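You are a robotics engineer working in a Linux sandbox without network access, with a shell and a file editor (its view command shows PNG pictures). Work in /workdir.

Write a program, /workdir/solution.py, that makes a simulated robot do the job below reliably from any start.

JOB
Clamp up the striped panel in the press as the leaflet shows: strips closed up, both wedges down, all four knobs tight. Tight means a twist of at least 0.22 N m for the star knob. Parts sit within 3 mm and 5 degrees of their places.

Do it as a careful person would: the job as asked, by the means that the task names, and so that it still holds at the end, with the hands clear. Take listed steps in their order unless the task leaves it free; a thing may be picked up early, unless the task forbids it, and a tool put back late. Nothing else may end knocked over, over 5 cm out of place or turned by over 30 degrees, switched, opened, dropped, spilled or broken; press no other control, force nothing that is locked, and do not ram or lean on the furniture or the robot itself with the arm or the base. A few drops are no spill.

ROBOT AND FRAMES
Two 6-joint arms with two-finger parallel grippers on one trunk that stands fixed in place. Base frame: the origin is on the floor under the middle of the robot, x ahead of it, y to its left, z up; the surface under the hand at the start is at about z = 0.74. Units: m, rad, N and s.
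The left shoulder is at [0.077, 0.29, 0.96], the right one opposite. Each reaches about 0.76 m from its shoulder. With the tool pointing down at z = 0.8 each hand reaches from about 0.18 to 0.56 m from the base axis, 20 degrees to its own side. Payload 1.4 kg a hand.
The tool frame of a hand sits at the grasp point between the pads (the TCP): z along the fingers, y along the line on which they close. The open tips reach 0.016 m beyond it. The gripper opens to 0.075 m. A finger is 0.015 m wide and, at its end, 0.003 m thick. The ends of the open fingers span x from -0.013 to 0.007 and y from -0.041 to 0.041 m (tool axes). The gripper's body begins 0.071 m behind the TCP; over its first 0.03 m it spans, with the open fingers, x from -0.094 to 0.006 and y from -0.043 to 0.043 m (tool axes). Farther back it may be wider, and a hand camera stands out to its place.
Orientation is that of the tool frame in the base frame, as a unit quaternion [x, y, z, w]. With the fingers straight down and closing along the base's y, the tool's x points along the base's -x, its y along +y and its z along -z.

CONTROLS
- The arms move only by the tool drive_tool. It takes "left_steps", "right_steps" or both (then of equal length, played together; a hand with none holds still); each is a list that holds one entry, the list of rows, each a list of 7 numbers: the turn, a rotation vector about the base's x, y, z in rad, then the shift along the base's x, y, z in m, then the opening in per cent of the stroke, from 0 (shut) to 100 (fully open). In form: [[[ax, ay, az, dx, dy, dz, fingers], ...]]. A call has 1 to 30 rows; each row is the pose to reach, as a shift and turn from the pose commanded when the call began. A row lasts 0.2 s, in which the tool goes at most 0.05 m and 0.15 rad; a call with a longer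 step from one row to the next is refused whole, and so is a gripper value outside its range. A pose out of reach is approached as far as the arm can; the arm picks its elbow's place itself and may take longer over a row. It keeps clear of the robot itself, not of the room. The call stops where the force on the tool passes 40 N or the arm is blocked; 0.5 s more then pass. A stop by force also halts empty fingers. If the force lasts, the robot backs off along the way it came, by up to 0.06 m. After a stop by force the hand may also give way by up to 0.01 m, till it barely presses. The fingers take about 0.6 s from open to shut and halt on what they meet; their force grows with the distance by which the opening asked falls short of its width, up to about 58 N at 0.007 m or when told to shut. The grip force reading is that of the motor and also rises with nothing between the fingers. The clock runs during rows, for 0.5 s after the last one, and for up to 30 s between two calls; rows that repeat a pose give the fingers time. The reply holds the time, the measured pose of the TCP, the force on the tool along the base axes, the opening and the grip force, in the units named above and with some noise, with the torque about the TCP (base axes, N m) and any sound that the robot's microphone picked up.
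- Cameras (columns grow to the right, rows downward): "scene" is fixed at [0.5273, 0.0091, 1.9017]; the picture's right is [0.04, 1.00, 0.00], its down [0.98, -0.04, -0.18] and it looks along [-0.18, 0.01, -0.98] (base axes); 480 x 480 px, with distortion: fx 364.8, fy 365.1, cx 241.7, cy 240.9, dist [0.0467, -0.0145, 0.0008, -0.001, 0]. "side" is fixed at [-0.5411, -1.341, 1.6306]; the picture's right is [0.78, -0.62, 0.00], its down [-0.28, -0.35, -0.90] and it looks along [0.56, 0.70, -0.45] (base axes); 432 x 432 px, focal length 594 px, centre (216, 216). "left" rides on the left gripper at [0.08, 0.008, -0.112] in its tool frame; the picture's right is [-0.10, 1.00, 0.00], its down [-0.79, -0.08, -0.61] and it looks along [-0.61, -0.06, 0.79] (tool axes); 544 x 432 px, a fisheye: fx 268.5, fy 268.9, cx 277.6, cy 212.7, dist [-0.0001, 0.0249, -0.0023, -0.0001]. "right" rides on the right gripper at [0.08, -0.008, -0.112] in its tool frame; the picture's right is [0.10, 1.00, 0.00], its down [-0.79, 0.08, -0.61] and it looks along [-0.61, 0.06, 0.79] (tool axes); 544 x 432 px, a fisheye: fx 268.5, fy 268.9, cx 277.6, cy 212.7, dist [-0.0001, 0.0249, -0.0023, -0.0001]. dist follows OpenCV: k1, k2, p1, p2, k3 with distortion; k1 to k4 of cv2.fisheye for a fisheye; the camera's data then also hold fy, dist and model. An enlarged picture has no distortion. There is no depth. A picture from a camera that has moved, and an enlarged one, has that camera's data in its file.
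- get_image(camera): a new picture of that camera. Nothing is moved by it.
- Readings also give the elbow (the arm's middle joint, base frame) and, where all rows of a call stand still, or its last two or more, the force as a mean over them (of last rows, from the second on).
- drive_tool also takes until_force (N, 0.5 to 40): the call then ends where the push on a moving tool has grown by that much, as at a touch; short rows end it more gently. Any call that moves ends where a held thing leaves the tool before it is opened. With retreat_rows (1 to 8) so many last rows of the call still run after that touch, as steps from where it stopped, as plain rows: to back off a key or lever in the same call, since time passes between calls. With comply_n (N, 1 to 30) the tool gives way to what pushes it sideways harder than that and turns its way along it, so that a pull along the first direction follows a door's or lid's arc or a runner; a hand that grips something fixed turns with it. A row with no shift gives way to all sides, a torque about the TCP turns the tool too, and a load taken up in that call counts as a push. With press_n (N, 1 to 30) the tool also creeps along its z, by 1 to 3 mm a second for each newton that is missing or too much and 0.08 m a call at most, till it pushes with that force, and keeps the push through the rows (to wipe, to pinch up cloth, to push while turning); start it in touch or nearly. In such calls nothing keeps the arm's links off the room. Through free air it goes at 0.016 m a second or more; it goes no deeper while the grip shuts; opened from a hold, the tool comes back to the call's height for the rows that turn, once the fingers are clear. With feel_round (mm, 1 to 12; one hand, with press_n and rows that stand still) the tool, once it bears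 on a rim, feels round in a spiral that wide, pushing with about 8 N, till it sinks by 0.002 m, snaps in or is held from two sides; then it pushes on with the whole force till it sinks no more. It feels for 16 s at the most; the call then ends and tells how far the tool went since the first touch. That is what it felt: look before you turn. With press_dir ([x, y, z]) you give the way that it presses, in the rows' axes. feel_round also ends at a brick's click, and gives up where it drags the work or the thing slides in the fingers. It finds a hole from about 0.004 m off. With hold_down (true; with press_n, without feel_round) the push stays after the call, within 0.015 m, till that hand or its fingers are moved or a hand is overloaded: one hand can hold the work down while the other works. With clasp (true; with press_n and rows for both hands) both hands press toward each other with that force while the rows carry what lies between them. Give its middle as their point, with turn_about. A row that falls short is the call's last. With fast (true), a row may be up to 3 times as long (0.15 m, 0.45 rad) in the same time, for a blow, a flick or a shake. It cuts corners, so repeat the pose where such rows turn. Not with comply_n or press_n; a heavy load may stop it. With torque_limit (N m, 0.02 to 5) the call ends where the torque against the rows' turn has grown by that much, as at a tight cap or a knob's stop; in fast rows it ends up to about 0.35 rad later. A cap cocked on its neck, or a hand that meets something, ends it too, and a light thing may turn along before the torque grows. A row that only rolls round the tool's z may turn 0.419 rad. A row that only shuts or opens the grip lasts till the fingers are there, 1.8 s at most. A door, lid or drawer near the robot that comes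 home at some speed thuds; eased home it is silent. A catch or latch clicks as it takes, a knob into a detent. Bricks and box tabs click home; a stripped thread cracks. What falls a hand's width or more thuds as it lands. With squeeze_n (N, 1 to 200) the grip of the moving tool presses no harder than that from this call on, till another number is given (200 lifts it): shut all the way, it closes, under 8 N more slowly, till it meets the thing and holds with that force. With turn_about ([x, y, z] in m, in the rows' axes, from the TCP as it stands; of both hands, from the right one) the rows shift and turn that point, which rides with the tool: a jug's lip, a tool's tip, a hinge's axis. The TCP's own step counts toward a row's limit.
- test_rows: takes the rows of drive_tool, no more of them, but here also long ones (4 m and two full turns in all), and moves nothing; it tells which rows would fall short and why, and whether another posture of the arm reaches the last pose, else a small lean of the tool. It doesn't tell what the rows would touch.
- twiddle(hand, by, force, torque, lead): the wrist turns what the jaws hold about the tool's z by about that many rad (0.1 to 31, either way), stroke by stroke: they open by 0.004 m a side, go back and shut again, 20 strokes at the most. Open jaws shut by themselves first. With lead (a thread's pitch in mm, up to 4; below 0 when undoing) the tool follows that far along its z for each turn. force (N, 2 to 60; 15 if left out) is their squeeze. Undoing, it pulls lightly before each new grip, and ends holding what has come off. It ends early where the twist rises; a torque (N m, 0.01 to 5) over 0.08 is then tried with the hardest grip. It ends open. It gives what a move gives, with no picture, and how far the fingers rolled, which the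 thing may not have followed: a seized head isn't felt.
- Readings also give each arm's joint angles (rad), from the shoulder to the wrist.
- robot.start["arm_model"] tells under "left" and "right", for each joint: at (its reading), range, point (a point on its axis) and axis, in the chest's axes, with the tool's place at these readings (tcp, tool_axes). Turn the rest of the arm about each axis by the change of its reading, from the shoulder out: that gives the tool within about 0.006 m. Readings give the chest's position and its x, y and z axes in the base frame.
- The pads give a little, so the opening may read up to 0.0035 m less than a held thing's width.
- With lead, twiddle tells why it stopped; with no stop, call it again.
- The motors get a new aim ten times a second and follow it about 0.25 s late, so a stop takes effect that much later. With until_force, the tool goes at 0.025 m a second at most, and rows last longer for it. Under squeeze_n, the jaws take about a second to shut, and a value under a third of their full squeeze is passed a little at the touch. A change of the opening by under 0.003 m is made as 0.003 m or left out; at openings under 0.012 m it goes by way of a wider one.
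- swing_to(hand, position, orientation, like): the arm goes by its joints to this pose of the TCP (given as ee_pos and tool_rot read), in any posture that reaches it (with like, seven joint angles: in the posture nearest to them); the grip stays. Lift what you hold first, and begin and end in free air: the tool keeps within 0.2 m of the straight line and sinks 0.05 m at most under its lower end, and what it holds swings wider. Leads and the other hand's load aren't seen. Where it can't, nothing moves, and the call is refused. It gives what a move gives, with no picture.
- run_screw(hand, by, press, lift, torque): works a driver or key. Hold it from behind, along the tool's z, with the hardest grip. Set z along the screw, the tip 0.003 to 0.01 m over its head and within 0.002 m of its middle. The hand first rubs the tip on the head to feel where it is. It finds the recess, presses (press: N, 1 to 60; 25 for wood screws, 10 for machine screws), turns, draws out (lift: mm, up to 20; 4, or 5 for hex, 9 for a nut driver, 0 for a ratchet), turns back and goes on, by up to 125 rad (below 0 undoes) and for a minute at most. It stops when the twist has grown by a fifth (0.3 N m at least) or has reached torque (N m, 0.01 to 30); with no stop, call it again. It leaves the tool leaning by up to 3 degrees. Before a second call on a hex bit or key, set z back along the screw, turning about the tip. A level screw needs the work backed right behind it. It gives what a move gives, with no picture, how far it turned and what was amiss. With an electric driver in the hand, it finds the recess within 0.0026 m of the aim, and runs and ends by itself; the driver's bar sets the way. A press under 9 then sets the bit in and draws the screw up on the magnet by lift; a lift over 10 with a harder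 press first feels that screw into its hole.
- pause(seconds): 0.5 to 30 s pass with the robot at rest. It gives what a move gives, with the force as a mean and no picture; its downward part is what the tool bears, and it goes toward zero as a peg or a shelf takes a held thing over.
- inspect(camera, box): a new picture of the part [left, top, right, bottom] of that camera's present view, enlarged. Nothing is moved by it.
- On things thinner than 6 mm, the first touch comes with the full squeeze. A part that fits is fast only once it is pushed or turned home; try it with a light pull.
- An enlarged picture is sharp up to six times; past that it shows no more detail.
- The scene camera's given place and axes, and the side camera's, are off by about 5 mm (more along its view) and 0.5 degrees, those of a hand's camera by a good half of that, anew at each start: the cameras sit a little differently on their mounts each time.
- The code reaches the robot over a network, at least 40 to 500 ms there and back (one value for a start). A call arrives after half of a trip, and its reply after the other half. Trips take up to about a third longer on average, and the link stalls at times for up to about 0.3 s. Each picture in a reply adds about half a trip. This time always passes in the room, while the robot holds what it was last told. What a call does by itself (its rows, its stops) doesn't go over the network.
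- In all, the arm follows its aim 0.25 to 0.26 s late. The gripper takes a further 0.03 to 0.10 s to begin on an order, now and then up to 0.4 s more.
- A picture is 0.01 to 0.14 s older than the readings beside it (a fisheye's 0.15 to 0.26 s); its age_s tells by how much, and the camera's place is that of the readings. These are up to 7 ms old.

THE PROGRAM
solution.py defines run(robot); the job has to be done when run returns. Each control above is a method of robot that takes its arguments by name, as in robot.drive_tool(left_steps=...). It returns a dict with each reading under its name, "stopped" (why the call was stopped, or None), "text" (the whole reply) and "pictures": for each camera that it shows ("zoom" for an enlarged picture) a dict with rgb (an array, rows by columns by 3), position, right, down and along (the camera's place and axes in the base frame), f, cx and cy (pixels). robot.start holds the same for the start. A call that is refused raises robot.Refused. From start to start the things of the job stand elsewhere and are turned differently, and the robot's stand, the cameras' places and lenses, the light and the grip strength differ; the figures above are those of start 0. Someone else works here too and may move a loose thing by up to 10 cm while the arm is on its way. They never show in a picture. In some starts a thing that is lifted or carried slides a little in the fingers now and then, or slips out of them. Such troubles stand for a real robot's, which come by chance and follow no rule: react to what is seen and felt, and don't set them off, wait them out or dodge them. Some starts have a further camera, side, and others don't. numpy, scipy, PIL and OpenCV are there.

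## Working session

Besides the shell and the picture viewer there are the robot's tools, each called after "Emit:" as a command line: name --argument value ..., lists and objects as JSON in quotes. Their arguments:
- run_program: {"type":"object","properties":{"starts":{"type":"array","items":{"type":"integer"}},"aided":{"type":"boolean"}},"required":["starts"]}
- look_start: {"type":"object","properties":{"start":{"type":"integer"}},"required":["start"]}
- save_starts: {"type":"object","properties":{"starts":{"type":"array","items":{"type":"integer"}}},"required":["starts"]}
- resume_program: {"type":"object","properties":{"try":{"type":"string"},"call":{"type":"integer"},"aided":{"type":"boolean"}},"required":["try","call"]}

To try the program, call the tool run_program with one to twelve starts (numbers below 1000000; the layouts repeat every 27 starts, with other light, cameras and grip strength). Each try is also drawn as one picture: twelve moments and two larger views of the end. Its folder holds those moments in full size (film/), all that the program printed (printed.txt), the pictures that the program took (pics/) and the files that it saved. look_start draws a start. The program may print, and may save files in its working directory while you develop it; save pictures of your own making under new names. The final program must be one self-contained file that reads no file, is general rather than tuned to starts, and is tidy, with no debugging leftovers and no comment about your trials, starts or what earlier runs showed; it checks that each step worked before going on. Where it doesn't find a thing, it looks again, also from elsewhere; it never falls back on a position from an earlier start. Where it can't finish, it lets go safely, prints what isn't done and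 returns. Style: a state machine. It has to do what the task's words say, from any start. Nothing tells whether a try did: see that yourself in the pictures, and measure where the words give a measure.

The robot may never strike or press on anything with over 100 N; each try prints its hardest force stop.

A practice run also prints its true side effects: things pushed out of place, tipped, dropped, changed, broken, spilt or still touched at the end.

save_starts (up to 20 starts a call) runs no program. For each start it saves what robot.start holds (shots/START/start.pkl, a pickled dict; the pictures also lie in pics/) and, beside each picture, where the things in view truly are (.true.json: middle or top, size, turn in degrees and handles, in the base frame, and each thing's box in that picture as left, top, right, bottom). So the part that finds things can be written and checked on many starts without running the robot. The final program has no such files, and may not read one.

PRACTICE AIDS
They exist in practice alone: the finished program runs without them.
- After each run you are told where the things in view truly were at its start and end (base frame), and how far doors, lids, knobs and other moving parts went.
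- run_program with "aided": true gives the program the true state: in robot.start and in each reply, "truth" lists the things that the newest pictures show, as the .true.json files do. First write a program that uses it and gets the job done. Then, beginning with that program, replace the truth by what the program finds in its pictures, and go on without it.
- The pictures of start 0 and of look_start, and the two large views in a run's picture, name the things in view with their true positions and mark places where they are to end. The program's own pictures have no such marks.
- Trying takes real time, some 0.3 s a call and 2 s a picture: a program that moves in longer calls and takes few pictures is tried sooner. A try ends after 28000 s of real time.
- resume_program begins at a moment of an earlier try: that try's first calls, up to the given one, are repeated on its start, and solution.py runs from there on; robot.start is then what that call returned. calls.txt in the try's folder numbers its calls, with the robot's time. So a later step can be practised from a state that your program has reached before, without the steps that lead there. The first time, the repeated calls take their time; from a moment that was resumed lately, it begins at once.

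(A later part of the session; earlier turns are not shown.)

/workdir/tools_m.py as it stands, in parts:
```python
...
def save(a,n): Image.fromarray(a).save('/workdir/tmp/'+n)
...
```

```bash
cd /workdir && cat src/h_job.py
```

```text
# ---------------------------------------------------------------- the steps of the job

# From the fence toward the robot: each strip's kind, the width of its top and its turn (a wide ash has its groove at -y).
PANEL = [("wide ash", 0.036, -1), ("narrow walnut", 0.020, -1), ("narrow ash", 0.026, -1), ("wide walnut", 0.028, -1),
         ("narrow ash", 0.026, -1), ("narrow walnut", 0.020, -1), ("wide ash", 0.036, 1)]
STRIP_X = FENCE_X - np.cumsum([width for _, width, _ in PANEL]) + [width / 2 for _, width, _ in PANEL]
PANEL_END_X = FENCE_X - sum(width for _, width, _ in PANEL)
# How far short of its place each strip is left until the wedges go in, and by how much more it may be.
SHORT = [(0.008, 0.004)] * 4 + [(0.007, 0.002), (0.0043, 0.0012), (0.0024, 0.0007)]
WEDGE_X, WEDGE_DOWN, WEDGE_SLOPE, WEDGE_OPEN = -0.0984, 0.0228, 0.007 / 0.045, 0.044
BLOCK_X, BLOCK_TOP = -0.1085, 0.047
THREAD_START, LEAD = 0.0772, 0.00125 / (2 * np.pi)
KNOB_GRIP, KNOB_OPEN, TURN_STEP = np.array([0, 0, 0.0155]), 0.052, 0.125
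FREE_RUN, TIGHT = 34.0, 0.37


class Press(Cell):
    """The things that can be done at the press, each checked through a hand's camera."""

    def __init__(self, robot):
        super().__init__(robot)
        self.placed = []

    def spare(self, kind):
        """The parts of that kind that may be used next: one that was left lying in the press goes before all others."""
        things = [thing for thing in self.things if thing.kind == kind and thing not in self.placed]
        return [thing for thing in things if thing.off_bench] or things

    def in_press(self, kind):
        return [thing for thing in self.placed if thing.kind.endswith(kind)]

    def handiest(self):
        return sorted(self.hands, key=lambda hand: hand.parked)

    @staticmethod
    def sits(thing, goal, shift, turn):
        """Whether the thing's top lies that near to where it belongs, along and about the goal's axes."""
        top = Pose(thing.shape.high[2] * Z)
        off = top.twist_to(goal.inv @ thing.pose @ top)
        note("SITS", thing.kind, np.round(off * 1e3, 1).tolist())  #D
        return np.all(np.abs(off) <= np.r_[shift, turn])

    def accept(self, thing, goal, shift, turn):
        if not self.sits(thing, goal, shift, turn):
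            raise Trouble(f"the {thing.kind} does not sit right")
        self.placed.append(thing)

    def calibrate(self, hand):
        """Find the fingers in the camera's picture, then look at the press from three sides."""
        hand.find_fingers()
        for heading, lean, x, y in ((-0.5, 0.3, -0.03, 0.06), (0.3, 0.6, 0.0, 0.0), (-1.4, 0.45, -0.07, 0.05)):
            pose = pad_pose(self.press.pose((x, y * hand.side, 0.16)), heading * hand.side, lean)
            if hand.solve(pose) is not None:
                self.travel(hand, pose)
                self.look(hand)

    def misplaced(self):
        """Look over the finished work from both sides, and name the parts that are off their places."""
        press, off = self.press.pose, set()
        for hand in self.handiest():
            stands = (pad_pose(press((x, 0.07 * hand.side, 0.13)), -0.5 * hand.side, lean) for x in (-0.06, -0.09) for lean in (0.45, 0.3, 0.6))
            tool = next((tool for tool in stands if self.reaches(hand, tool)), None)
            if tool is None:
                continue
            self.travel(hand, tool)
            wedge = self.in_press("wedge")[hand.side > 0]
            with suppress(Trouble):
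                self.sight_wedge(hand, wedge, 0.002)
            if not self.sits(wedge, self.wedge_place(hand.side), [0.003, 0.003, 0.004], [0.09] * 3):
                off.add(wedge.kind)
            off |= {thing.kind for thing, item in self.look(hand)[1].items() if thing in self.placed and item.seen > 50 and item.agree < 0.3}
        return sorted(off)

    # ---- strips

    def lay_strip(self, k):
        """Lay the strip on the runners, short of its place: its near end goes in first, against the side rail."""
        kind, _, way = PANEL[k]
        x = min(STRIP_X[k] - (0.017 if k == len(PANEL) - 1 else 0.025), -0.04)
        hand, goal = self.fetch(self.spare(kind), self.press.pose @ Pose.flat(x, 0, RUNNER_TOP, way * np.pi / 2))
        strip = hand.held
        near = unit(((goal @ hand.grasp.inv).R[:, 0]) * [1, 1, 0])
        dipped = goal.nudged(np.r_[0.002 * Z, 0.07 * np.cross(Z, near)], goal.p + 0.068 * near)
        above = dipped.shifted(0.022 * Z - 0.004 * near)
        for push in (0.003, 0.005, 0.007):
            self.hover(hand, above)
            poses = [dipped.shifted(-0.004 * near), dipped.shifted(push * near), dipped.shifted(push * near), goal.shifted(push * near)]
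            hand.move(*[pose @ hand.grasp.inv for pose in poses], step=0.004, learn=0)
            if (hand.tool @ hand.grasp).p[2] < goal.p[2] + 0.008:
                break
            note("RELAY")  #D
            hand.move(above @ hand.grasp.inv, learn=0)
        else:
            raise Trouble("a strip does not go down between the rails")
        self.release(hand, 0.006)
        strip.pose = goal
        self.rise(hand, 0.04)
        self.measure(hand, strip, lying(0.002, 0.01))
        self.accept(strip, goal, [0.008, 0.01, 0.003], [0.12, 0.03, 0.08])

    def get_behind(self, k):
        """Bring both fingertips over the runners behind the strip; gives the hand, its pose there and with the strip home."""
        strip, press = self.placed[k], self.press.pose
        point = np.array([STRIP_X[k] - PANEL[k][1] / 2 - 0.012, 0, RUNNER_TOP + 0.0135])
        stands = ((hand, press @ pad_pose(point, 0, lean)) for lean in (0.35, 0.5, 0.62) for hand in self.handiest())
        hand, home = next(((hand, home) for hand, home in stands if self.reaches(hand, home.shifted(0.01 * X))), (None, None))
        if hand is None:
            raise Trouble("no hand reaches the fence")
        back = STRIP_X[k] - strip.shape.high[1] - press.inv(strip.pose(strip.shape.corners))[:, 0].min()
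        start = home.shifted(-(max(back, 0) + 0.008) * press.R[:, 0])
        hand.opening = 0.05
        self.travel(hand, start.shifted(0.03 * Z))
        return hand, start, home

    def strip_place(self, k, short=0.0):
        press = self.press.pose
        return press @ Pose.flat(STRIP_X[k] - short, 0, RUNNER_TOP, np.sign(wrap(self.placed[k].pose.yaw - press.yaw)) * np.pi / 2)

    def sight_strips(self, hand, k, short):
        """Measure the strip, which should lie about that far short of its place and have pushed on those ahead."""
        for j, strip in enumerate(self.placed[:k + 1]):
            strip.pose = self.strip_place(j, short if j == k else min(short, self.slack(j).mean()))
        self.measure(hand, strip, lying(0.003, 0.01))
        note("strip", k, "short", short * 1e3, "slack", self.slack(k) * 1e3, np.array([self.slack(j).mean() for j in range(k)]) * 1e3)  #D
        return self.slack(k)

    def close_strip(self, k):
        """Push the strip onto those ahead in short strokes; the panel's last way to the fence is left to the wedges."""
        hand, start, home = self.get_behind(k)
        self.measure(hand, self.placed[k], loose(0.0015, [0.02, 0.015, 0.01]))
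        if not self.sits(self.placed[k], self.strip_place(k, self.slack(k).mean()), [0.004, 0.003, 0.0035], [0.15, 0.025, 0.08]):
            return False
        hand.move(start)
        ahead, (short, leeway) = self.press.pose.R[:, 0], SHORT[k]
        aim, drag = home.shifted(-(short + 0.002) * ahead), 0.4 * sum(strip.weight for strip in self.placed[:k])
        for _ in range(12):
            hand.move(aim, step=0.006, force=np.r_[drag * ahead, 0, 0, 0], learn=0)
            felt = max((home.p - hand.tool.p) @ ahead, 0)
            hand.move(aim.shifted(-0.012 * ahead), step=0.012, learn=0)
            right, left = self.sight_strips(hand, k, felt)
            if max(right, left) < short + leeway:
                break
            skew_by = np.clip((right - left) / (2 * SLOT_Y), -0.015, 0.015)
            aim = aim.nudged(0.8 * np.r_[max((right + left) / 2 - short, 0) * ahead, skew_by * Z], aim(PAD))
        self.rise(hand, 0.04)
        return self.sight_strips(hand, k, (right + left) / 2).max() < short + leeway + 0.001

    def slack(self, k):
        """How far the strip lies short of its place, at the right and at the left wedge."""
        ends = self.press.pose.inv(self.placed[k].pose(np.outer([-1, 1], SLOT_Y * X)))
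        return STRIP_X[k] - ends[np.argsort(ends[:, 1]), 0]

    # ---- wedges

    def wedge_place(self, side, above=0.0):
        """A wedge's pose against its block, that far above its place."""
        return self.press.pose @ Pose((WEDGE_X - WEDGE_SLOPE * above, side * SLOT_Y, WEDGE_DOWN + above))

    def wedge_height(self, wedge):
        return wedge.pose(wedge.shape.high * Z)[2] - wedge.shape.high[2] - BENCH - WEDGE_DOWN

    def sight_wedge(self, hand, wedge, doubt):
        """Measure how far the wedge stands above its place."""
        spread = loose([0.0002, 0.001, doubt], [0.015, 0.003, 0.004])
        spread[:3, 2] -= WEDGE_SLOPE * doubt * self.press.pose.R[:, 0]
        self.measure(hand, wedge, spread, hand.box_round(wedge.middle, 180))
        return self.wedge_height(wedge)

    def set_wedge(self, side):
        """Hang the wedge's thin end into the middle of its slot and let it slide down."""
        hand, _ = self.fetch(self.spare("wedge"), self.wedge_place(side, 0.016))
        wedge = hand.held
        slack = np.clip(self.slack(len(PANEL) - 1)[int(side > 0)], 0, 0.004)
        entry = self.press.pose @ Pose(((BLOCK_X + PANEL_END_X - slack) / 2 - 0.0035, side * SLOT_Y, PANEL_TOP + 0.004))
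        self.hover(hand, entry.shifted(0.012 * Z), CLOSE)
        drift = np.zeros(3)
        for attempt in range(10):
            aim = entry.shifted(-drift)
            if attempt:
                hand.move(aim.shifted(0.012 * Z) @ hand.grasp.inv, step=0.006, learn=0)
            hand.move(aim @ hand.grasp.inv, step=0.004, learn=0)
            self.look(hand, zoom=CLOSE)
            miss = ((hand.tool @ hand.grasp).p - entry.p) * [1, 1, 0]
            drift += 0.6 * miss
            note("  wedge miss", miss * 1e3, (hand.tool @ hand.grasp).twist_to(entry)[2:] * 1e3)  #D
            if np.abs(miss).max() < 0.0008 + 0.0002 * attempt:
                hand.move(aim.shifted(-0.014 * Z) @ hand.grasp.inv, step=0.004, learn=0)
                self.look(hand, zoom=CLOSE)
                note("  wedge in", self.press.pose.inv((hand.tool @ hand.grasp).p) * 1e3)  #D
                if (hand.tool @ hand.grasp).p[2] < BENCH + BLOCK_TOP - 0.003:
                    break
        else:
            raise Trouble("a wedge does not enter its slot")
        self.release(hand, 0.008)
        wedge.pose, wedge.settled = self.wedge_place(side, 0.005), True
        for attempt in range(5):
            self.rise(hand, 0.025)
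            place = self.wedge_place(side, self.sight_wedge(hand, wedge, 0.004))
            if self.sits(wedge, place, [0.003, 0.0014, 0.003], [0.04, 0.1, 0.06]) or attempt == 4:
                break
            hand = self.straighten(wedge, place)
            wedge.pose = place
        self.accept(wedge, place, [0.003, 0.003, 0.003], [0.08, 0.1, 0.08])

    def straighten(self, wedge, place):
        """Shut the fingers on a loose wedge's flanks, which brings it into line with them, and let go; gives the hand."""
        stands = ((hand, place @ pad_pose(0.042 * Z, 0, lean)) for hand in self.handiest() for lean in LEANS[:6])
        hand, tool = next(((hand, tool) for hand, tool in stands
                           if self.reaches(hand, tool) and self.clearance(tool, WEDGE_OPEN, ignore=[wedge]) > 0.001), (None, None))
        if hand is None:
            raise Trouble("no hand can straighten a wedge")
        hand.opening = WEDGE_OPEN
        self.travel(hand, tool.shifted(0.022 * Z))
        self.look(hand)
        hand.move(tool.shifted(0.008 * Z))
        hand.arrive(tool, tool.shifted(0.008 * Z))
        hand.set_opening(0)
        hand.set_opening(WEDGE_OPEN)
        return hand

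    def tap_wedge(self, wedge, height):
        """Tap the wedge down with the fingertips, a little deeper each time, until it stands no higher than that."""
        top = wedge.pose((0.001, 0, 0.045))
        poses = [Pose(top, tool_axes(heading, lean)) @ Pose((0, 0, -0.0155)) for lean in (0.45, 0.3, 0.15, 0) for heading in (0, -0.4, 0.4)]
        hand, tool = next(((hand, tool) for tool in poses for hand in self.handiest()
                           if self.reaches(hand, tool) and hand.can_push(tool, np.r_[-15 * Z, 0, 0, 0])), (None, None))
        if hand is None:
            raise Trouble("no hand can tap a wedge")
        hand.opening = 0.016
        self.travel(hand, tool.shifted(0.016 * Z))
        first = now = self.sight_wedge(hand, wedge, 0.003)
        depth = -0.001
        while now > height:
            if depth > first - now + 0.04:
                raise Trouble("a wedge does not go down")
            hand.move(tool.shifted(-depth * Z), tool.shifted(-depth * Z), tool.shifted((0.016 + now - first) * Z), step=0.008, learn=0)
            before, now = now, self.sight_wedge(hand, wedge, 0.0015)
            note("  tap", depth * 1e3, "->", now * 1e3, self.press.pose.inv(wedge.pose.p)[:2] * 1e3)  #D
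            depth += np.clip(0.3 * now, 0.0007, 0.002) * (1 if before - now < 0.002 else 0.5)
        self.rise(hand, 0.02)

    def settle_panel(self):
        """With the wedges down, the strips lie at their places for good."""
        for k, strip in enumerate(self.placed[:len(PANEL)]):
            strip.pose, strip.settled = self.strip_place(k, 0.0007), True

    # ---- bars and knobs

    def slip_over_studs(self, hand, on_top, holes):
        """Lower the held thing's holes over the studs; if it stays on top, lift it and try a little to one side."""
        def sunk():
            return (on_top(holes) - (hand.tool @ hand.grasp)(holes))[:, 2].min()

        self.hover(hand, on_top.shifted(0.012 * Z), CLOSE)
        drift = np.zeros(3)
        for attempt in range(16):
            wanted = on_top.shifted(min(attempt // 2, 5) * 0.0002 * RANDOM.normal(size=3) * [1, 1, 0])
            aim = wanted.shifted(-drift)
            hand.move(*[aim.shifted(h * Z) @ hand.grasp.inv for h in (0.004, -0.009)], step=0.003, learn=0)
            drift += 0.35 * ((hand.tool @ hand.grasp).p - wanted.p) * [1, 1, 0]
            note("  sunk", sunk() * 1e3, hand.force)  #D
            if sunk() > 0.0035:
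                self.look(hand, zoom=CLOSE)
                note("  seen", sunk() * 1e3)  #D
                if sunk() > 0.004:
                    return
            hand.move(aim.shifted(0.012 * Z) @ hand.grasp.inv, step=0.004, learn=0)
            self.look(hand, zoom=CLOSE)
        raise Trouble(f"the {hand.held.kind} does not go over the stud")

    def set_bar(self, side):
        hand, goal = self.fetch(self.spare("bar"), self.press.pose @ Pose.flat(0, side * STUD_Y, PANEL_TOP))
        bar = hand.held
        self.slip_over_studs(hand, goal.shifted((STUD_TOP - PANEL_TOP) * Z), np.outer([-1, 1], STUD_X * X))
        hand.move(goal.shifted(0.003 * Z) @ hand.grasp.inv, step=0.004, learn=0)
        self.release(hand, 0.008)
        bar.pose = goal
        self.rise(hand, 0.04)
        self.measure(hand, bar, loose([0.001, 0.001, 0.003], [0.02, 0.02, 0.005]))
        self.accept(bar, goal, [0.004, 0.003, 0.005], [0.1, 0.04, 0.03])
        bar.pose, bar.settled = goal, True

    def start_knob(self, stud):
        hand, goal = self.fetch(self.spare("knob"), self.press.pose @ Pose(stud + THREAD_START * Z))
        knob = hand.held
        self.slip_over_studs(hand, goal.shifted((STUD_TOP - THREAD_START) * Z), np.zeros((1, 3)))
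        hand.follow([hand.q], learn=0)
        self.release(hand, 0.012)
        knob.pose = Pose.flat(*goal.p, knob.pose.yaw)
        self.rise(hand, 0.03)
        self.measure(hand, knob, loose([0.0007, 0.0007, 0.002], [0.02, 0.02, 0.3]), CLOSE)
        self.accept(knob, Pose.flat(*goal.p, knob.pose.yaw), [0.003, 0.003, 0.0035], [0.12, 0.12, 1])
        knob.pose, knob.stud, knob.settled = Pose.flat(*goal.p, knob.pose.yaw), goal.p, True

    def widest_stroke(self, knob):
        """The hand, its lean and its longest clockwise run of headings round the knob."""
        point = np.r_[knob.stud[:2], BENCH + BAR_TOP] + KNOB_GRIP

        def elbow(hand, tool):
            """The elbow's bend at that pose, or 0 where the hand does not fit."""
            q = hand.solve(tool, 0.03)
            fits = (q is not None and hand.solve(tool.shifted(0.02 * Z), 0.02) is not None and hand.trunk_gap(q) > 0.008
                    and self.clearance(tool, KNOB_OPEN, ignore=[knob], beyond=0.006) > 0.004)
            return q[2] if fits else 0

        options = []
        for hand in self.hands:
            headings = bearing(hand.side, point) + np.arange(15, -16, -1) * TURN_STEP
            for lean in LEANS:
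                bends = np.array([elbow(hand, pad_pose(point, heading, lean)) for heading in headings])
                for least, worth in ((0.75, 1), (0.6, 0.65), (0.45, 0.3)):
                    ends = np.flatnonzero(np.diff(np.r_[0, bends > least, 0])).reshape(-1, 2)
                    worth *= (1 - 0.4 * abs(lean)) * (1 - 0.1 * hand.parked)
                    options += [((b - a - 1) * worth, hand, lean, headings[a:b]) for a, b in ends if b - a > 2]
        if not options:
            raise Trouble("no hand can turn a knob")
        note("STROKES", [(round(o[0], 1), o[1].name, o[2], len(o[3])) for o in sorted(options, key=lambda o: -o[0])[:2]])  #D
        return max(options, key=lambda option: option[0])[1:]

    def sight_knob(self, hand, knob, tool):
        """Look at the knob from over the tool's pose; gives how much higher it stands than its turns have brought it."""
        counted = knob.pose = Pose.flat(*knob.stud[:2], max(knob.stud[2] - knob.turned * LEAD, BENCH + BAR_TOP), knob.pose.yaw)
        for height in (0.02, 0.035):
            self.travel(hand, self.raised(hand, tool, height) or tool.shifted(0.02 * Z))
            if self.look(hand, {knob: np.diag([0, 0, 0.0015, 0, 0, 0.3])[:, [2, 5]]}, CLOSE)[1][knob].found:
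                break
        behind = knob.pose.p[2] - counted.p[2]
        note("knob turned", knob.turned, "seen higher by", behind * 1e3, height)  #D
        knob.pose = Pose.flat(*counted.p, knob.pose.yaw)
        return behind

    def twist_knob(self, hand, knob, tools):
        """Turn the gripped knob through the tool's poses and give the twist, in N m, that is felt at the end."""
        path, before = [hand.solve(tool, -0.04) for tool in tools], hand.tool
        try:
            hand.follow(path + path[-1:] * 3, force=np.r_[-2 * Z, 0, 0, 0], ramp=min(len(path), 2), learn=0)
        finally:
            turned = -np.unwrap([0] + [before.twist_to(tool)[5] for tool in tools[:-1] + [hand.tool]])[-1]
            knob.turned, knob.pose = knob.turned + turned, knob.pose.nudged(np.r_[0, 0, 0, 0, 0, -turned])
            knob.pose.p[2] = max(knob.stud[2] - knob.turned * LEAD, BENCH + BAR_TOP)
        return (hand.moment + np.cross(hand.tool.p - knob.pose.p, hand.force))[2]

    def screw(self, knob, until=np.inf):
        """Turn the knob in strokes until it has made that many rad or is tight; small steps near its seat."""
        hand, lean, headings = self.widest_stroke(knob)

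        def tools(headings):
            return [pad_pose(knob.pose(KNOB_GRIP), heading, lean) for heading in headings]

        def swing(first, last):
            run = headings[min(first, last):max(first, last) + 1][::1 if last > first else -1]
            path = [hand.solve(tool, -0.04) for tool in tools(run)]
            hand.follow(path + path[-1:] * 3, learn=0)

        at, tight, hand.opening = len(headings) // 2, 0, KNOB_OPEN
        middle, = tools([headings[at]])
        self.sight_knob(hand, knob, middle)
        hand.move(middle.shifted(0.008 * Z), step=0.005)
        hand.arrive(middle, middle.shifted(0.008 * Z))
        while knob.turned < min(until, 2 * FREE_RUN) and tight < 2:
            swing(at, 0)
            hand.set_opening(0)
            if abs(hand.width - KNOB_WIDTH + 0.0015) > 0.005:
                raise Trouble("the fingers missed a knob")
            at = 0
            while at + 1 < len(headings) and knob.turned < until and tight < 2:
                free = (FREE_RUN - knob.turned) / TURN_STEP if knob.twist < 0.15 else 0
                steps = int(max(free + 1, 3 if knob.twist < 0.15 else 2 if knob.twist < TIGHT else 1))
                felt = self.twist_knob(hand, knob, tools(headings[at + 1:at + 1 + steps]))
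                if free > 0:
                    knob.drag.append(felt)
                at, knob.twist = min(at + steps, len(headings) - 1), felt - np.clip(np.median(knob.drag), 0, 0.15)
                tight = tight + 1 + (knob.twist >= 1.5 * TIGHT) if knob.twist >= TIGHT else 0
                note("  twist", round(knob.turned, 2), round(felt, 2), round(knob.twist, 2), hand.force)  #D
            hand.set_opening(KNOB_OPEN)
        swing(at, len(headings) // 2)
        behind = self.sight_knob(hand, knob, tools([headings[len(headings) // 2]])[0])
        if behind > 0.003:
            knob.turned = max(knob.turned - behind / LEAD, 0)
            raise Trouble("a knob does not come down")
        return tight >= 2
```

```bash
cd /workdir && awk '/^SURVEY/{exit} /guess wedge/' runs/058_start302/notes.txt | awk '{q=$(NF-1)+$NF; if(q>0.95) print $0, q}' | head -50; grep "^SURVEY" runs/058_start302/notes.txt | head -1; python - <<E
from PIL import Image
import glob
fs=sorted(glob.glob('runs/058_start302/pics/0[01]*_zoom.png'))[:8]
W=Image.new('RGB',(1440,1440))
for k,i in enumerate((0,1,4,5)):
    W.paste(Image.open(fs[i]).convert('RGB').resize((720,720)),((k%2)*720,(k//2)*720))
W.save('tmp/v.png')
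E
```

```text
  guess wedge [ 604.33 -291.01] 47 0.39 0.72 1.11
  guess wedge [ 604.32 -293.09] 137 0.58 0.84 1.42
  guess wedge [ 606.63 -291.72] -153 0.32 0.69 1.01
  guess wedge [ 605.01 -291.6 ] -103 0.36 0.77 1.13
  guess wedge [ 604.3  -293.08] -43 0.96 0.98 1.94
  guess wedge [ 787.28 -310.2 ] -17 0.48 0.68 1.16
  guess wedge [ 788.2  -312.01] 73 0.36 0.65 1.01
  guess wedge [ 788.2 -312. ] 73 0.35 0.65 1
  guess wedge [ 787.82 -311.12] 158 0.37 0.66 1.03
  guess wedge [ 787.37 -310.18] 164 0.59 0.67 1.26
  guess wedge [ 789.1  -310.45] -110 0.48 0.68 1.16
  guess wedge [ 789.07 -310.42] -109 0.48 0.68 1.16
  guess wedge [ 334.68 -717.67] 0 0.27 0.86 1.13
  guess wedge [ 329.6  -711.94] 40 0.25 0.85 1.1
  guess wedge [ 329.29 -714.62] 96 0.18 0.86 1.04
  guess wedge [ 329.46 -718.34] 135 0.19 0.85 1.04
  guess wedge [ 342.08 -717.73] 179 0.22 0.82 1.04
  guess wedge [ 329.82 -718.48] -152 0.21 0.84 1.05
  guess wedge [ 334.52 -706.4 ] -91 0.19 0.86 1.05
  guess wedge [ 787.28 -310.2 ] -17 0.49 0.68 1.17
  guess wedge [ 788.2  -312.01] 73 0.37 0.65 1.02
  guess wedge [ 788.2 -312. ] 73 0.35 0.65 1
  guess wedge [ 787.36 -310.18] 163 0.58 0.67 1.25
  guess wedge [ 787.37 -310.18] 164 0.59 0.67 1.26
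  guess wedge [ 789.1  -310.44] -110 0.48 0.68 1.16
  guess wedge [ 789.09 -310.42] -109 0.48 0.69 1.17
  guess wedge [ 336.05 -717.68] 0 0.31 0.86 1.17
  guess wedge [ 335.1  -717.66] 54 0.17 0.84 1.01
  guess wedge [ 329.61 -716.11] 89 0.18 0.86 1.04
  guess wedge [ 329.44 -713.47] 136 0.22 0.86 1.08
  guess wedge [ 342.06 -717.72] 179 0.22 0.82 1.04
  guess wedge [ 329.32 -715.5 ] -146 0.22 0.83 1.05
  guess wedge [ 328.64 -716.13] -91 0.14 0.86 1
  guess wedge [ 344.74 -720.27] -50 0.23 0.81 1.04
  guess wedge [ 798.16 -288.44] 73 0.39 0.57 0.96
  guess wedge [ 798.78 -285.28] -17 0.44 0.57 1.01
  guess wedge [ 798.42 -285.08] 163 0.44 0.55 0.99
  guess wedge [ 788.71 -312.23] -107 0.34 0.67 1.01
  guess wedge [ 787.41 -310.83] -15 0.42 0.67 1.09
  guess wedge [ 325.52 -742.58] -1 0.41 0.85 1.26
  guess wedge [ 307.08 -729.35] 69 0.39 0.86 1.25
  guess wedge [ 342.12 -745.72] 74 0.22 0.84 1.06
  guess wedge [ 346.86 -745.53] 153 0.18 0.82 1
  guess wedge [ 365.28 -719.7 ] 164 0.27 0.9 1.17
  guess wedge [ 337.59 -712.69] -156 0.24 0.9 1.14
  guess wedge [ 327.29 -706.53] -113 0.18 0.82 1
  guess wedge [ 320.82 -712.16] -28 0.25 0.87 1.12
  guess wedge [ 316.5  -716.07] -168 0.25 0.86 1.11
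  guess wedge [ 310.22 -746.75] -113 0.24 0.82 1.06
  guess wedge [ 342.3  -745.58] -106 0.24 0.85 1.09
SURVEY [('press', 0), ('leaflet', 0), ('narrow ash', 2.0), ('narrow walnut', 1.9), ('bar', 1.9), ('narrow walnut', 1.9), ('wide walnut', 1.9), ('wide ash', 1.8), ('bar', 1.8), ('narrow ash', 1.7), ('wide ash', 1.7), ('knob', 1.8), ('knob', 1.6), ('wedge', 1.9), ('knob', 1.4), ('knob', 1.3), ('wedge', 1.3), ('stranger', 0), ('stranger', 0), ('stranger', 0)]
```

View /workdir/tmp/v.png

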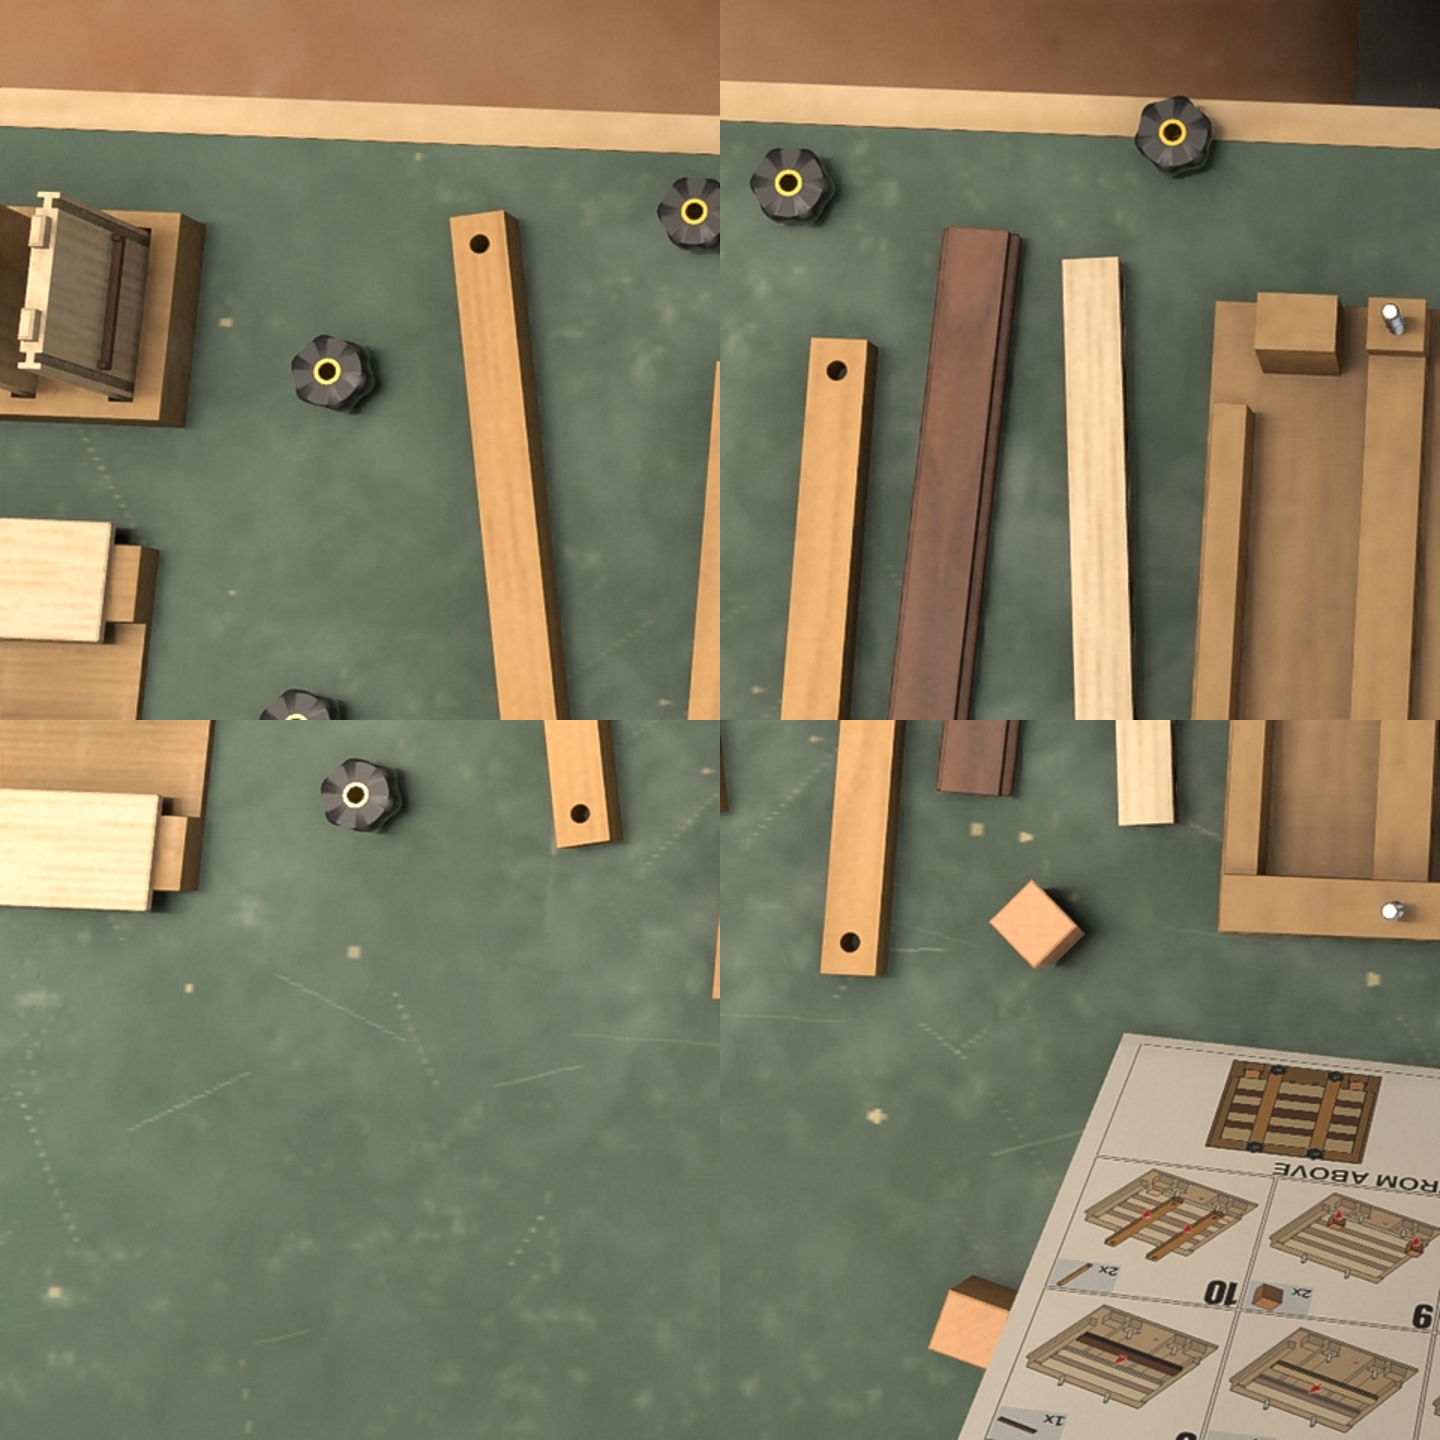

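```bash
cd /workdir && grep -v "guess\|still\|^  pic" runs/055_start291/notes.txt | awk '/STATE SET_WEDGE/{f=1} /STATE DRIVE/{exit} f' | grep -v "^SURVEY\|^MISSING" | cut -c1-150 | head -150
```

```text
STATE SET_WEDGE 260 457.2
FETCH wedge right lean 0.45  cost 2.6607 0 [ 0.65 -0.31  0.74] 0.0 direct
move left 26 dq [-0.92 -8.04 -5.73  5.81 -2.18  1.1 ] dp [ 0.16 -0.52  2.58] F [0.7 1.2 2.3] [-0.07  0.02 -0.03] w 0.0495
move right 24 dq [1.15 7.16 0.24 3.1  2.68 3.29] dp [-1.71  0.41 -4.28] F [ 6.   0.6 -0.9] [-0.03  0.06  0.04] w 0.0462
look right agree 0.8889 cam [-0.54 -0.16 -0.9   0.47  1.12 -0.13] [('wedge', 117, 0.89, 0.82)]
pick wedge seen off [ 7.85 -1.32  0.    0.    0.   11.  ] 0.85
TROUBLE the right arm cannot reach
STATE RECOVER 267 475.5
STATE SURVEY 271 479.4
move right 24 dq [-2.91 -5.02 -2.46 -1.36 -3.47 -6.05] dp [-0.11 -0.6   1.07] F [ 2.1 -2.7  1.3] [0.02 0.04 0.02] w 0.0583
STATE SET_WEDGE 282 486.9
FETCH wedge right lean 0.45  cost 2.981 0 [ 0.65 -0.31  0.74] 0.0 direct
move right 24 dq [1.59 7.51 1.64 0.36 3.37 3.24] dp [-1.42  0.56 -4.75] F [ 7.  -0.5 -0.6] [0.01 0.04 0.03] w 0.0462
look right agree 0.8974 cam [-0.49 -0.16 -0.32  0.33  0.57 -0.05] [('wedge', 117, 0.9, 0.83)]
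pick wedge seen off [ 7.53 -1.26  0.    0.    0.    4.07] 0.86
TROUBLE the right arm cannot reach
STATE RECOVER 286 507.6
STATE SURVEY 290 511.6
move right 24 dq [ 2.03 -7.23 -0.79 -3.38 -0.41 -1.07] dp [ 0.4  -0.57  0.95] F [ 1.6 -2.   1.9] [ 0.06  0.03 -0.01] w 0.0583
STATE SET_WEDGE 301 519.0
FETCH wedge right lean 0.45  cost 3.2007 0 [ 0.65 -0.31  0.74] 0.0 direct
move right 24 dq [-0.85  7.35  2.71  1.1   1.69  1.58] dp [-1.84 -0.65 -5.04] F [ 8.3 -1.1  0.4] [0.02 0.13 0.  ] w 0.0462
look right agree 0.9231 cam [-0.45 -0.13 -0.2   0.28  0.42 -0.03] [('wedge', 117, 0.92, 0.81)]
pick wedge seen off [ 7.44 -1.38  0.    0.    0.   10.6 ] 0.87
TROUBLE the right arm cannot reach
STATE RECOVER 306 541.0
STATE SURVEY 310 544.9
move right 24 dq [-0.81 -8.23 -0.05 -5.1  -0.45 -5.13] dp [-0.2  -0.82  0.84] F [ 0.4 -1.1  1.3] [ 0.06  0.02 -0.03] w 0.0583
STATE SET_WEDGE 321 552.4
FETCH wedge right lean 0.45  cost 3.3977 0 [ 0.65 -0.31  0.74] 0.0 direct
move right 24 dq [ 0.18 -1.16  1.17 -3.01 -0.49 -0.76] dp [0.59 0.14 0.47] F [ 2.1 -0.4 -0.8] [0.02 0.03 0.05] w 0.0462
look right agree 0.9244 cam [-0.38 -0.1  -0.02  0.35  0.26 -0.02] [('wedge', 117, 0.94, 0.88)]
pick wedge seen off [ 6.3  -1.44  0.    0.    0.   12.08] 0.91
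move right 5 dq [-0.34  5.31 -7.32 15.65 -2.17  1.27] dp [-2.8   0.28 -1.67] F [ 1.3 -0.2 -0.8] [-0.02  0.08 -0.03] w 0.0462
CALL 329 pause ['stopped (right hand): the force on the tool passed its limit at 40 N (the readings are from after the stop); the commanded pose is no
move right 2 dq [  0.    22.75  79.37 -29.15  -1.14   0.27] dp [-16.     0.68 -35.48] F [ 9.4 -0.7  1.1] [ 0.03  0.1  -0.01] w 0.0462
move right 10 dq [ -0.3   -9.48  85.58 -14.04  -1.27  -0.  ] dp [-15.88   0.46 -20.08] F [-3.   0.6 -0.9] [ 0.03 -0.02 -0.02] w 0.0462
gripped wedge 0.029 0.03 off [23.04 -1.27 10.81]
move right 3 dq [ -0.15 -11.79 104.65 -24.54  -0.05  -0.14] dp [-18.17   0.41 -23.08] F [-1.9  0.1  0. ] [-0.01 -0.09  0.  ] w 0.029
look right agree 0.8253 cam [-0.25 -0.01  0.17  0.22  0.12 -0.04] [('bar', 45, 0.73, 0.5), ('knob', 54, 0.8, 0.61), ('wedge', 67, 0.91, 0.53)]
  grasp change [  2.29   0.25   0.11  -2.61 -33.44  -3.18]
move right 20 dq [ 22.67  52.17   8.79  -7.44 -42.07  28.12] dp [-15.62   4.35 -17.87] F [-1.4 -2.  13.6] [-0.14 -0.07  0.  ] w 0.029
look right agree 0.9139 cam [ 0.35 -0.64  0.39  0.42 -1.9  -0.76] [('press', 580, 0.86, 0.0), ('wide ash', 58, 0.92, 0.9), ('narrow walnut', 65, 0.96,
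  grasp change [-0.12  0.07  0.16 -1.92 -1.    0.13]
move right 5 dq [ 19.4   43.23  10.97  13.93 -56.17  30.98] dp [-19.66   1.57 -16.42] F [-3.1 -0.2 15.1] [-0.12 -0.11 -0.01] w 0.029
look right agree 0.795 cam [-1.03  0.38 -0.39  1.02  0.63  2.84] [('press', 566, 0.52, 0.0), ('wide ash', 56, 0.9, 0.88), ('narrow walnut', 64, 0.97, 
  grasp change [ 0.02  0.03 -0.08  0.37 -1.59 -0.87]
move right 5 dq [ 20.78  42.    16.94  -1.58 -55.29  32.21] dp [-18.92   3.12 -16.97] F [-4.2 -2.6 11.5] [-0.17 -0.01 -0.07] w 0.029
look right agree 0.9049 cam [ 0.68 -0.5  -0.03 -0.55  0.08 -2.08] [('press', 577, 0.83, 0.0), ('wide ash', 59, 0.92, 0.91), ('narrow walnut', 66, 0.96
  grasp change [-0.03 -0.03 -0.01  0.11 -1.35 -0.04]
move right 5 dq [ 17.9   41.45  16.43  -6.37 -49.1   34.14] dp [-16.59   2.98 -16.58] F [-2.1 -1.5 11.2] [-0.15 -0.04 -0.08] w 0.029
look right agree 0.9171 cam [-0.06  0.13 -0.1   0.57  0.77 -1.01] [('press', 575, 0.86, 0.0), ('wide ash', 60, 0.95, 0.94), ('narrow walnut', 66, 0.98
  grasp change [ 0.   -0.03 -0.01  0.37 -0.34 -0.27]
TROUBLE the wedge does not come to lie over its place
STATE RECOVER 363 621.4
move right 4 dq [  1.6   64.18  43.77 -46.68 -29.62  15.3 ] dp [-11.55  -5.07 -27.9 ] F [ 1.   0.9 -3.3] [ 0.06 -0.08  0.02] w 0.029
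move right 29 dq [ 96.39  14.82  53.47 -69.07  98.4   81.34] dp [-17.12   4.72 -13.76] F [-2.9 -3.5 18.9] [0.08 0.37 0.09] w 0.029
look right agree 0.9193 cam [ 0.48 -1.2   0.76  3.19 -1.68 -2.97] [('press', 444, 0.89, 0.0), ('wide ash', 88, 0.98, 0.95), ('narrow walnut', 67, 0.97
  grasp change [-0.04 -0.1  -0.1   1.35 -3.25  0.06]
move right 5 dq [ 67.31  -9.01  22.55 -46.78  99.61  78.79] dp [-2.31  2.35 -1.97] F [-3.  -7.3 33.7] [0.06 0.64 0.11] w 0.0293
CALL 376 drive_tool ['stopped in row 1 (right hand): the force on the tool passed its limit at 40 N (the readings are from after the stop); the comman
TROUBLE the right arm stopped: stopped in row 1 (right hand): the force on the tool passed its limit at 40 N (the readings are from after the stop); t
STATE RECOVER 376 642.2
STATE SURVEY 378 642.2
move right 23 dq [-27.54 -11.85  12.77 -11.93  -3.57 -38.04] dp [-5.5   0.06 -1.56] F [ 0.1 -1.1  0.9] [0.02 0.02 0.03] w 0.0493
STATE SET_WEDGE 390 653.9
FETCH wedge right lean 0.15  cost 0 0 [ 0.31 -0.14  0.74] 0.0 direct
move right 22 dq [-7.33 -1.4  -6.71  8.33 -5.62 -7.25] dp [ 1.53 -0.53  1.67] F [-0.9 -0.7  1.8] [-0.08  0.09 -0.02] w 0.0462
look right agree 0.9614 cam [-0.67  0.14 -0.78 -1.26  1.67  1.2 ] [('press', 611, 0.96, 0.0), ('wide ash', 107, 1.0, 0.99), ('narrow walnut', 78, 1.0,
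pick wedge seen off [ -0.01   0.69   0.     0.     0.   -15.06] 0.85
move right 4 dq [-1.06 -0.56 -7.22  9.51  7.   -5.87] dp [ 1.69 -0.78  1.63] F [ 0.4 -1.1  2.6] [-0.03  0.09  0.08] w 0.0462
move right 3 dq [-1.55  0.87 -2.19  2.65 -1.37  1.26] dp [ 0.15 -0.1   0.15] F [1.9 0.9 0.6] [-0.06  0.06  0.01] w 0.0462
gripped wedge 0.029 0.03 off [0.03 1.21 1.4 ]
move right 3 dq [ -1.77   2.12 -10.5    9.24  -0.02  -6.46] dp [1.88 0.52 1.51] F [ 0.1  1.2 -1.9] [ 0.   -0.04  0.02] w 0.029
look right agree 0.9433 cam [ 0.45  0.23 -0.4   0.14 -2.09  1.57] [('press', 523, 0.93, 0.0), ('wide ash', 103, 1.0, 1.0), ('narrow walnut', 78, 1.0, 
  grasp change [ -0.11  -0.03  -1.36  -2.81 -22.19  -4.28]
move right 20 dq [-2.43 -6.77  0.88 -2.55  2.62 -3.95] dp [ 1.57 -0.44  1.87] F [ 0.1 -0.4  0.9] [-0.04  0.09  0.04] w 0.029
look right agree 0.9163 cam [-1.4  -0.4  -0.36 -1.15  1.73 -1.7 ] [('press', 662, 0.89, 0.0), ('wide ash', 76, 0.89, 0.3), ('narrow walnut', 80, 0.98,
  grasp change [-0.06  0.19  0.22 -3.9  -6.66 -0.87]
move right 4 dq [-0.25 -6.09  1.81 -1.28  1.68  0.84] dp [0.5  0.01 1.48] F [0.6 0.6 1.3] [-0.09  0.04  0.03] w 0.029
look right agree 0.9151 cam [-0.09  0.06  0.   -0.53 -0.43  0.48] [('press', 625, 0.87, 0.0), ('wide ash', 70, 0.95, 0.96), ('narrow walnut', 75, 0.94
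  grasp change [-0.01 -0.16 -0.09  4.   -2.31  0.23]
  wedge miss [ 0.36 -0.35  0.  ] [-1.04  2.82  6.96  2.64]
move right 4 dq [-4.09 -0.44 -4.95  8.7   1.21 -4.01] dp [ 0.9  -1.45  1.25] F [-0.9  1.3  1.2] [-0.06  0.01 -0.03] w 0.029
look right agree 0.9248 cam [ 0.21 -0.03 -0.05 -0.63 -0.2  -0.86] [('press', 615, 0.88, 0.0), ('wide ash', 46, 0.89, 0.74), ('narrow walnut', 70, 0.98
  grasp change [ 0.88  0.09 -0.31 -2.92 21.63 -0.11]
  wedge in [-100.56 -101.88   41.44]
move right 3 dq [-0.89  0.74 -7.08  6.08  0.04 -1.84] dp [0.91 0.3  1.37] F [-0.3  1.  -1.9] [ 0.03 -0.07  0.  ] w 0.037
look right agree 0.9179 cam [-0.28  0.2  -0.14  1.03  0.65 -0.15] [('press', 667, 0.89, 0.0), ('wide ash', 70, 0.94, 0.83), ('narrow walnut', 76, 0.98
SITS wedge [0.1, -2.9, 0.0, 19.6, 0.6, -0.3]
move right 4 dq [-0.65 -3.88 -3.6   2.5   6.11  0.21] dp [ 1.66 -0.16  1.93] F [ 0.3 -0.5  1. ] [0.   0.08 0.03] w 0.044
look right agree 0.9331 cam [ 0.14  0.33  0.4  -0.04 -0.6  -0.29] [('press', 664, 0.9, 0.0), ('wide ash', 68, 0.95, 0.84), ('narrow walnut', 73, 0.99,
move right 3 dq [ 0.73 -4.91  5.14 -4.76  2.46  2.05] dp [ 0.   -0.12  0.4 ] F [0.8 0.8 1.1] [-0.06  0.01  0.04] w 0.044
move right 3 dq [ 0.17  4.58 -4.22  6.37  2.15 -7.78] dp [-0.23 -0.95 -0.55] F [-0.9  0.3  1.1] [-0.05  0.03  0.02] w 0.044
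move right 3 dq [-1.34  0.42  0.27 -1.53  0.05 -1.11] dp [ 0.48 -0.23 -0.2 ] F [ 2.2  3.  -2.5] [ 0.08 -0.09 -0.05] w 0.044
look right agree 0.9271 cam [-0.13 -0.37 -0.46  0.07  0.81 -1.13] [('press', 671, 0.88, 0.0), ('wide ash', 65, 0.92, 0.83), ('narrow walnut', 70, 0.95
SITS wedge [-0.1, -1.6, 0.0, -0.8, -1.0, 1.2]
move right 4 dq [-2.29 -2.22  3.   -9.78  1.06 -1.41] dp [ 1.79  0.26 -0.02] F [ 0.  -1.7  2. ] [-0.01  0.11  0.02] w 0.044
look right agree 0.9377 cam [ 0.07  0.16  0.29 -0.3  -0.51  0.4 ] [('press', 666, 0.91, 0.0), ('wide ash', 68, 0.94, 0.93), ('narrow walnut', 72, 0.98
move right 2 dq [-0.43 -0.39 -0.51 -1.17 -4.25 -1.92] dp [0.02 0.68 0.28] F [-0.4 -0.7  1.5] [-0.05  0.01  0.02] w 0.044
move right 3 dq [-0.59 -1.4  -1.51  3.32 -0.33  1.21] dp [ 0.07 -0.07  0.77] F [ 0.  -0.6  1.7] [0.02 0.05 0.  ] w 0.044
move right 3 dq [-2.   -0.21 -3.4   2.21  0.05 -6.41] dp [ 0.99 -0.31  0.82] F [-0.6  0.3 -1.8] [ 0.08 -0.02 -0.02] w 0.044
look right agree 0.9286 cam [-0.47  0.15 -0.43  0.71  1.13  0.41] [('press', 673, 0.89, 0.0), ('wide ash', 67, 0.95, 0.84), ('narrow walnut', 72, 0.94
SITS wedge [-0.1, -0.3, 0.0, -14.2, -0.8, 1.1]
SITS wedge [-0.1, -0.3, 0.0, -14.2, -0.8, 1.1]
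STATE SET_WEDGE 441 733.0
FETCH wedge right lean 0.6  cost 0.4093 0 [ 0.6  -0.1   0.74] 0.0 (array([ 0.52, -0.15,  0.74]), 0.0)
move right 14 dq [-3.18 -5.01  6.76 -5.02  0.73 -3.1 ] dp [ 0.59 -1.93  0.96] F [2.1 1.1 1.6] [-0.01  0.1   0.07] w 0.047
look right agree 0.8722 cam [ 0.78 -0.1   1.35  0.61  0.67 -1.31] [('press', 71, 0.86, 0.0), ('bar', 57, 0.96, 0.91), ('bar', 44, 0.98, 0.94), ('knob'
pick wedge seen off [0.06 0.13 0.   0.   0.   6.66] 0.72
move right 5 dq [ -2.74   0.86 -14.92  14.36  -2.15  -2.21] dp [ 1.2  -0.83  3.14] F [ 1.7 -1.   1.4] [-0.05  0.04 -0.04] w 0.047
move right 4 dq [ -2.41   3.63 -14.22  13.82   0.89  -1.42] dp [ 0.9  -1.28  1.53] F [ 1.9 -0.4  1.4] [-0.03  0.08  0.02] w 0.047
gripped wedge 0.029 0.03 off [0.79 0.07 0.95]
move right 3 dq [ 0.16  5.08  2.82 -0.32  0.25  0.25] dp [-1.33 -0.55 -3.62] F [ 6.4  2.6 -2.4] [0.   0.02 0.02] w 0.029
look right agree 0.8814 cam [-0.17  0.09 -0.88  0.19 -0.44 -0.46] [('press', 79, 0.87, 0.0), ('wide ash', 21, 1.0, 1.0), ('bar', 52, 0.99, 0.96), ('ba
  grasp change [ 0.22 -0.02 -1.27 -1.1  23.83 -0.67]
move right 32 dq [-1.43 -4.04  5.26 -4.22  2.33  0.15] dp [ 0.14 -1.03  0.45] F [-1.8  0.1  1. ] [-0.03  0.08 -0.04] w 0.029
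look right agree 0.8632 cam [ 0.05  0.87  1.17 -1.56  1.15 -1.67] [('press', 540, 0.81, 0.0), ('wide ash', 77, 0.95, 0.88), ('narrow walnut', 35, 1.0,
  grasp change [ -0.44   0.04   0.04  -1.09 -13.14   0.17]
move right 6 dq [-0.56 -4.49 -1.95  3.49 -0.99  3.02] dp [0.52 0.01 2.5 ] F [ 1.8 -0.4  3. ] [-0.04  0.16 -0.03] w 0.029
move right 3 dq [ 0.43  2.66 -6.48  6.27 -0.01 -0.03] dp [0.17 0.23 0.34] F [-0.8 -0.5 -1.3] [ 0.09 -0.04  0.02] w 0.049
FETCH wedge right lean 0.3  cost 2.5205 1.1569 [ 0.52 -0.15  0.74] 0.0 direct
move right 35 dq [-0.84 -1.51  8.17 -3.26  4.   -0.22] dp [-0.93 -1.44 -1.26] F [-2.6 -1.7  0.1] [0.01 0.12 0.06] w 0.046
look right agree 0.9512 cam [-0.8  -0.09  0.56  0.04  0.52 -0.45] [('press', 79, 0.99, 0.0), ('wide ash', 20, 1.0, 1.0), ('narrow walnut', 15, 1.0, 1.
pick wedge seen off [0.24 0.79 0.   0.   0.   2.45] 0.85
move right 4 dq [ 2.89  2.82 -6.94  8.36 -0.09 -1.82] dp [-0.87  1.2   0.42] F [1.  0.4 1.3] [-0.05  0.04  0.02] w 0.046
move right 3 dq [ 1.06 -2.4   1.84  0.59 -0.33  1.96] dp [-0.38  0.44  0.67] F [-1.2 -0.4  1.8] [-0.08  0.08 -0.01] w 0.046
gripped wedge 0.029 0.03 off [0.46 0.19 1.49]
move right 3 dq [-0.4   5.67 -5.01  6.12 -0.18  0.37] dp [-0.73 -0.42 -1.34] F [ 4.2  2.8 -2. ] [-0.03 -0.04  0.03] w 0.029
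look right agree 0.8913 cam [ 0.45 -0.04 -0.51  1.76 -1.22 -1.3 ] [('press', 78, 0.71, 0.0), ('wide ash', 22, 0.73, 0.57), ('narrow walnut', 18, 0.94,
  grasp change [ -1.25  -0.19  -1.     2.36 -35.28  -1.51]
move right 17 dq [-1.56  2.49  1.89 -7.02 -3.14  2.09] dp [ 0.68  0.8  -1.59] F [0.3 1.3 0.8] [-0.05 -0.02 -0.01] w 0.029
look right agree 0.9286 cam [-0.16 -0.11 -0.   -3.2  -0.02  1.7 ] [('press', 691, 0.92, 0.0), ('wide ash', 99, 0.97, 0.92), ('narrow walnut', 101, 0.9
  grasp change [-0.01  0.07 -0.01 -1.21 -0.22 -0.07]
move right 3 dq [-0.33 -0.85 -3.59  3.48  0.22  1.04] dp [0.28 0.17 1.3 ] F [1.1 1.3 1.8] [-0.06  0.07  0.  ] w 0.029
look right agree 0.9284 cam [-0.14  0.16 -0.57 -0.26 -0.   -0.43] [('press', 676, 0.92, 0.0), ('wide ash', 94, 0.98, 0.94), ('narrow walnut', 97, 0.96
  grasp change [ 0.01 -0.04  0.04  0.99  0.57 -0.14]
  wedge miss [0.12 0.17 0.  ] [-0.49  0.27 -0.22  2.24]
move right 4 dq [-0.44  0.88 -5.64  3.12  0.19 -1.51] dp [0.57 0.46 1.01] F [-0.4  0.6  1. ] [-0.05  0.09  0.01] w 0.029
look right agree 0.9514 cam [-0.13 -0.21 -0.13 -0.84 -0.25  1.3 ] [('press', 640, 0.93, 0.0), ('wide ash', 89, 0.99, 0.99), ('narrow walnut', 93, 0.98
  grasp change [ 0.69  0.03  0.12 -1.3  15.85 -0.01]
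  wedge in [-101.06  100.66   40.65]
move right 3 dq [  0.16  -4.54  14.34 -10.79   3.07  -2.02] dp [ 0.05 -0.96 -1.49] F [-2.5 -3.8 -2.6] [ 0.09 -0.02  0.02] w 0.037
  retry wedge 0.4167 0.028
look right agree 0.9402 cam [ 0.17  0.03 -0.24  0.68  0.3  -0.17] [('press', 677, 0.92, 0.0), ('wide ash', 92, 0.98, 0.97), ('narrow walnut', 98, 0.96
SITS wedge [-0.4, -0.7, 0.0, 41.9, -2.7, 5.9]
move right 6 dq [ -2.16   1.46  18.18 -13.75  -0.33  -4.41] dp [ 0.2  -1.91 -5.23] F [-4.7 -8.5 -0.5] [ 0.02 -0.07 -0.01] w 0.044
look right agree 0.9329 cam [ 0.46 -0.19  0.54 -0.69  0.   -0.69] [('press', 633, 0.9, 0.0), ('wide ash', 80, 0.99, 0.97), ('narrow walnut', 85, 0.98,
move right 2 dq [-3.27  1.17 -3.13  3.42 -0.19  0.71] dp [ 1.29 -0.86  0.26] F [-2.5 -4.4 -0.5] [-0.01 -0.05  0.04] w 0.044
move right 3 dq [ -0.59   2.55 -12.77   8.51  -0.25   1.85] dp [0.73 0.85 1.98] F [0.8 0.3 1.5] [-0.07  0.02 -0.01] w 0.044
```

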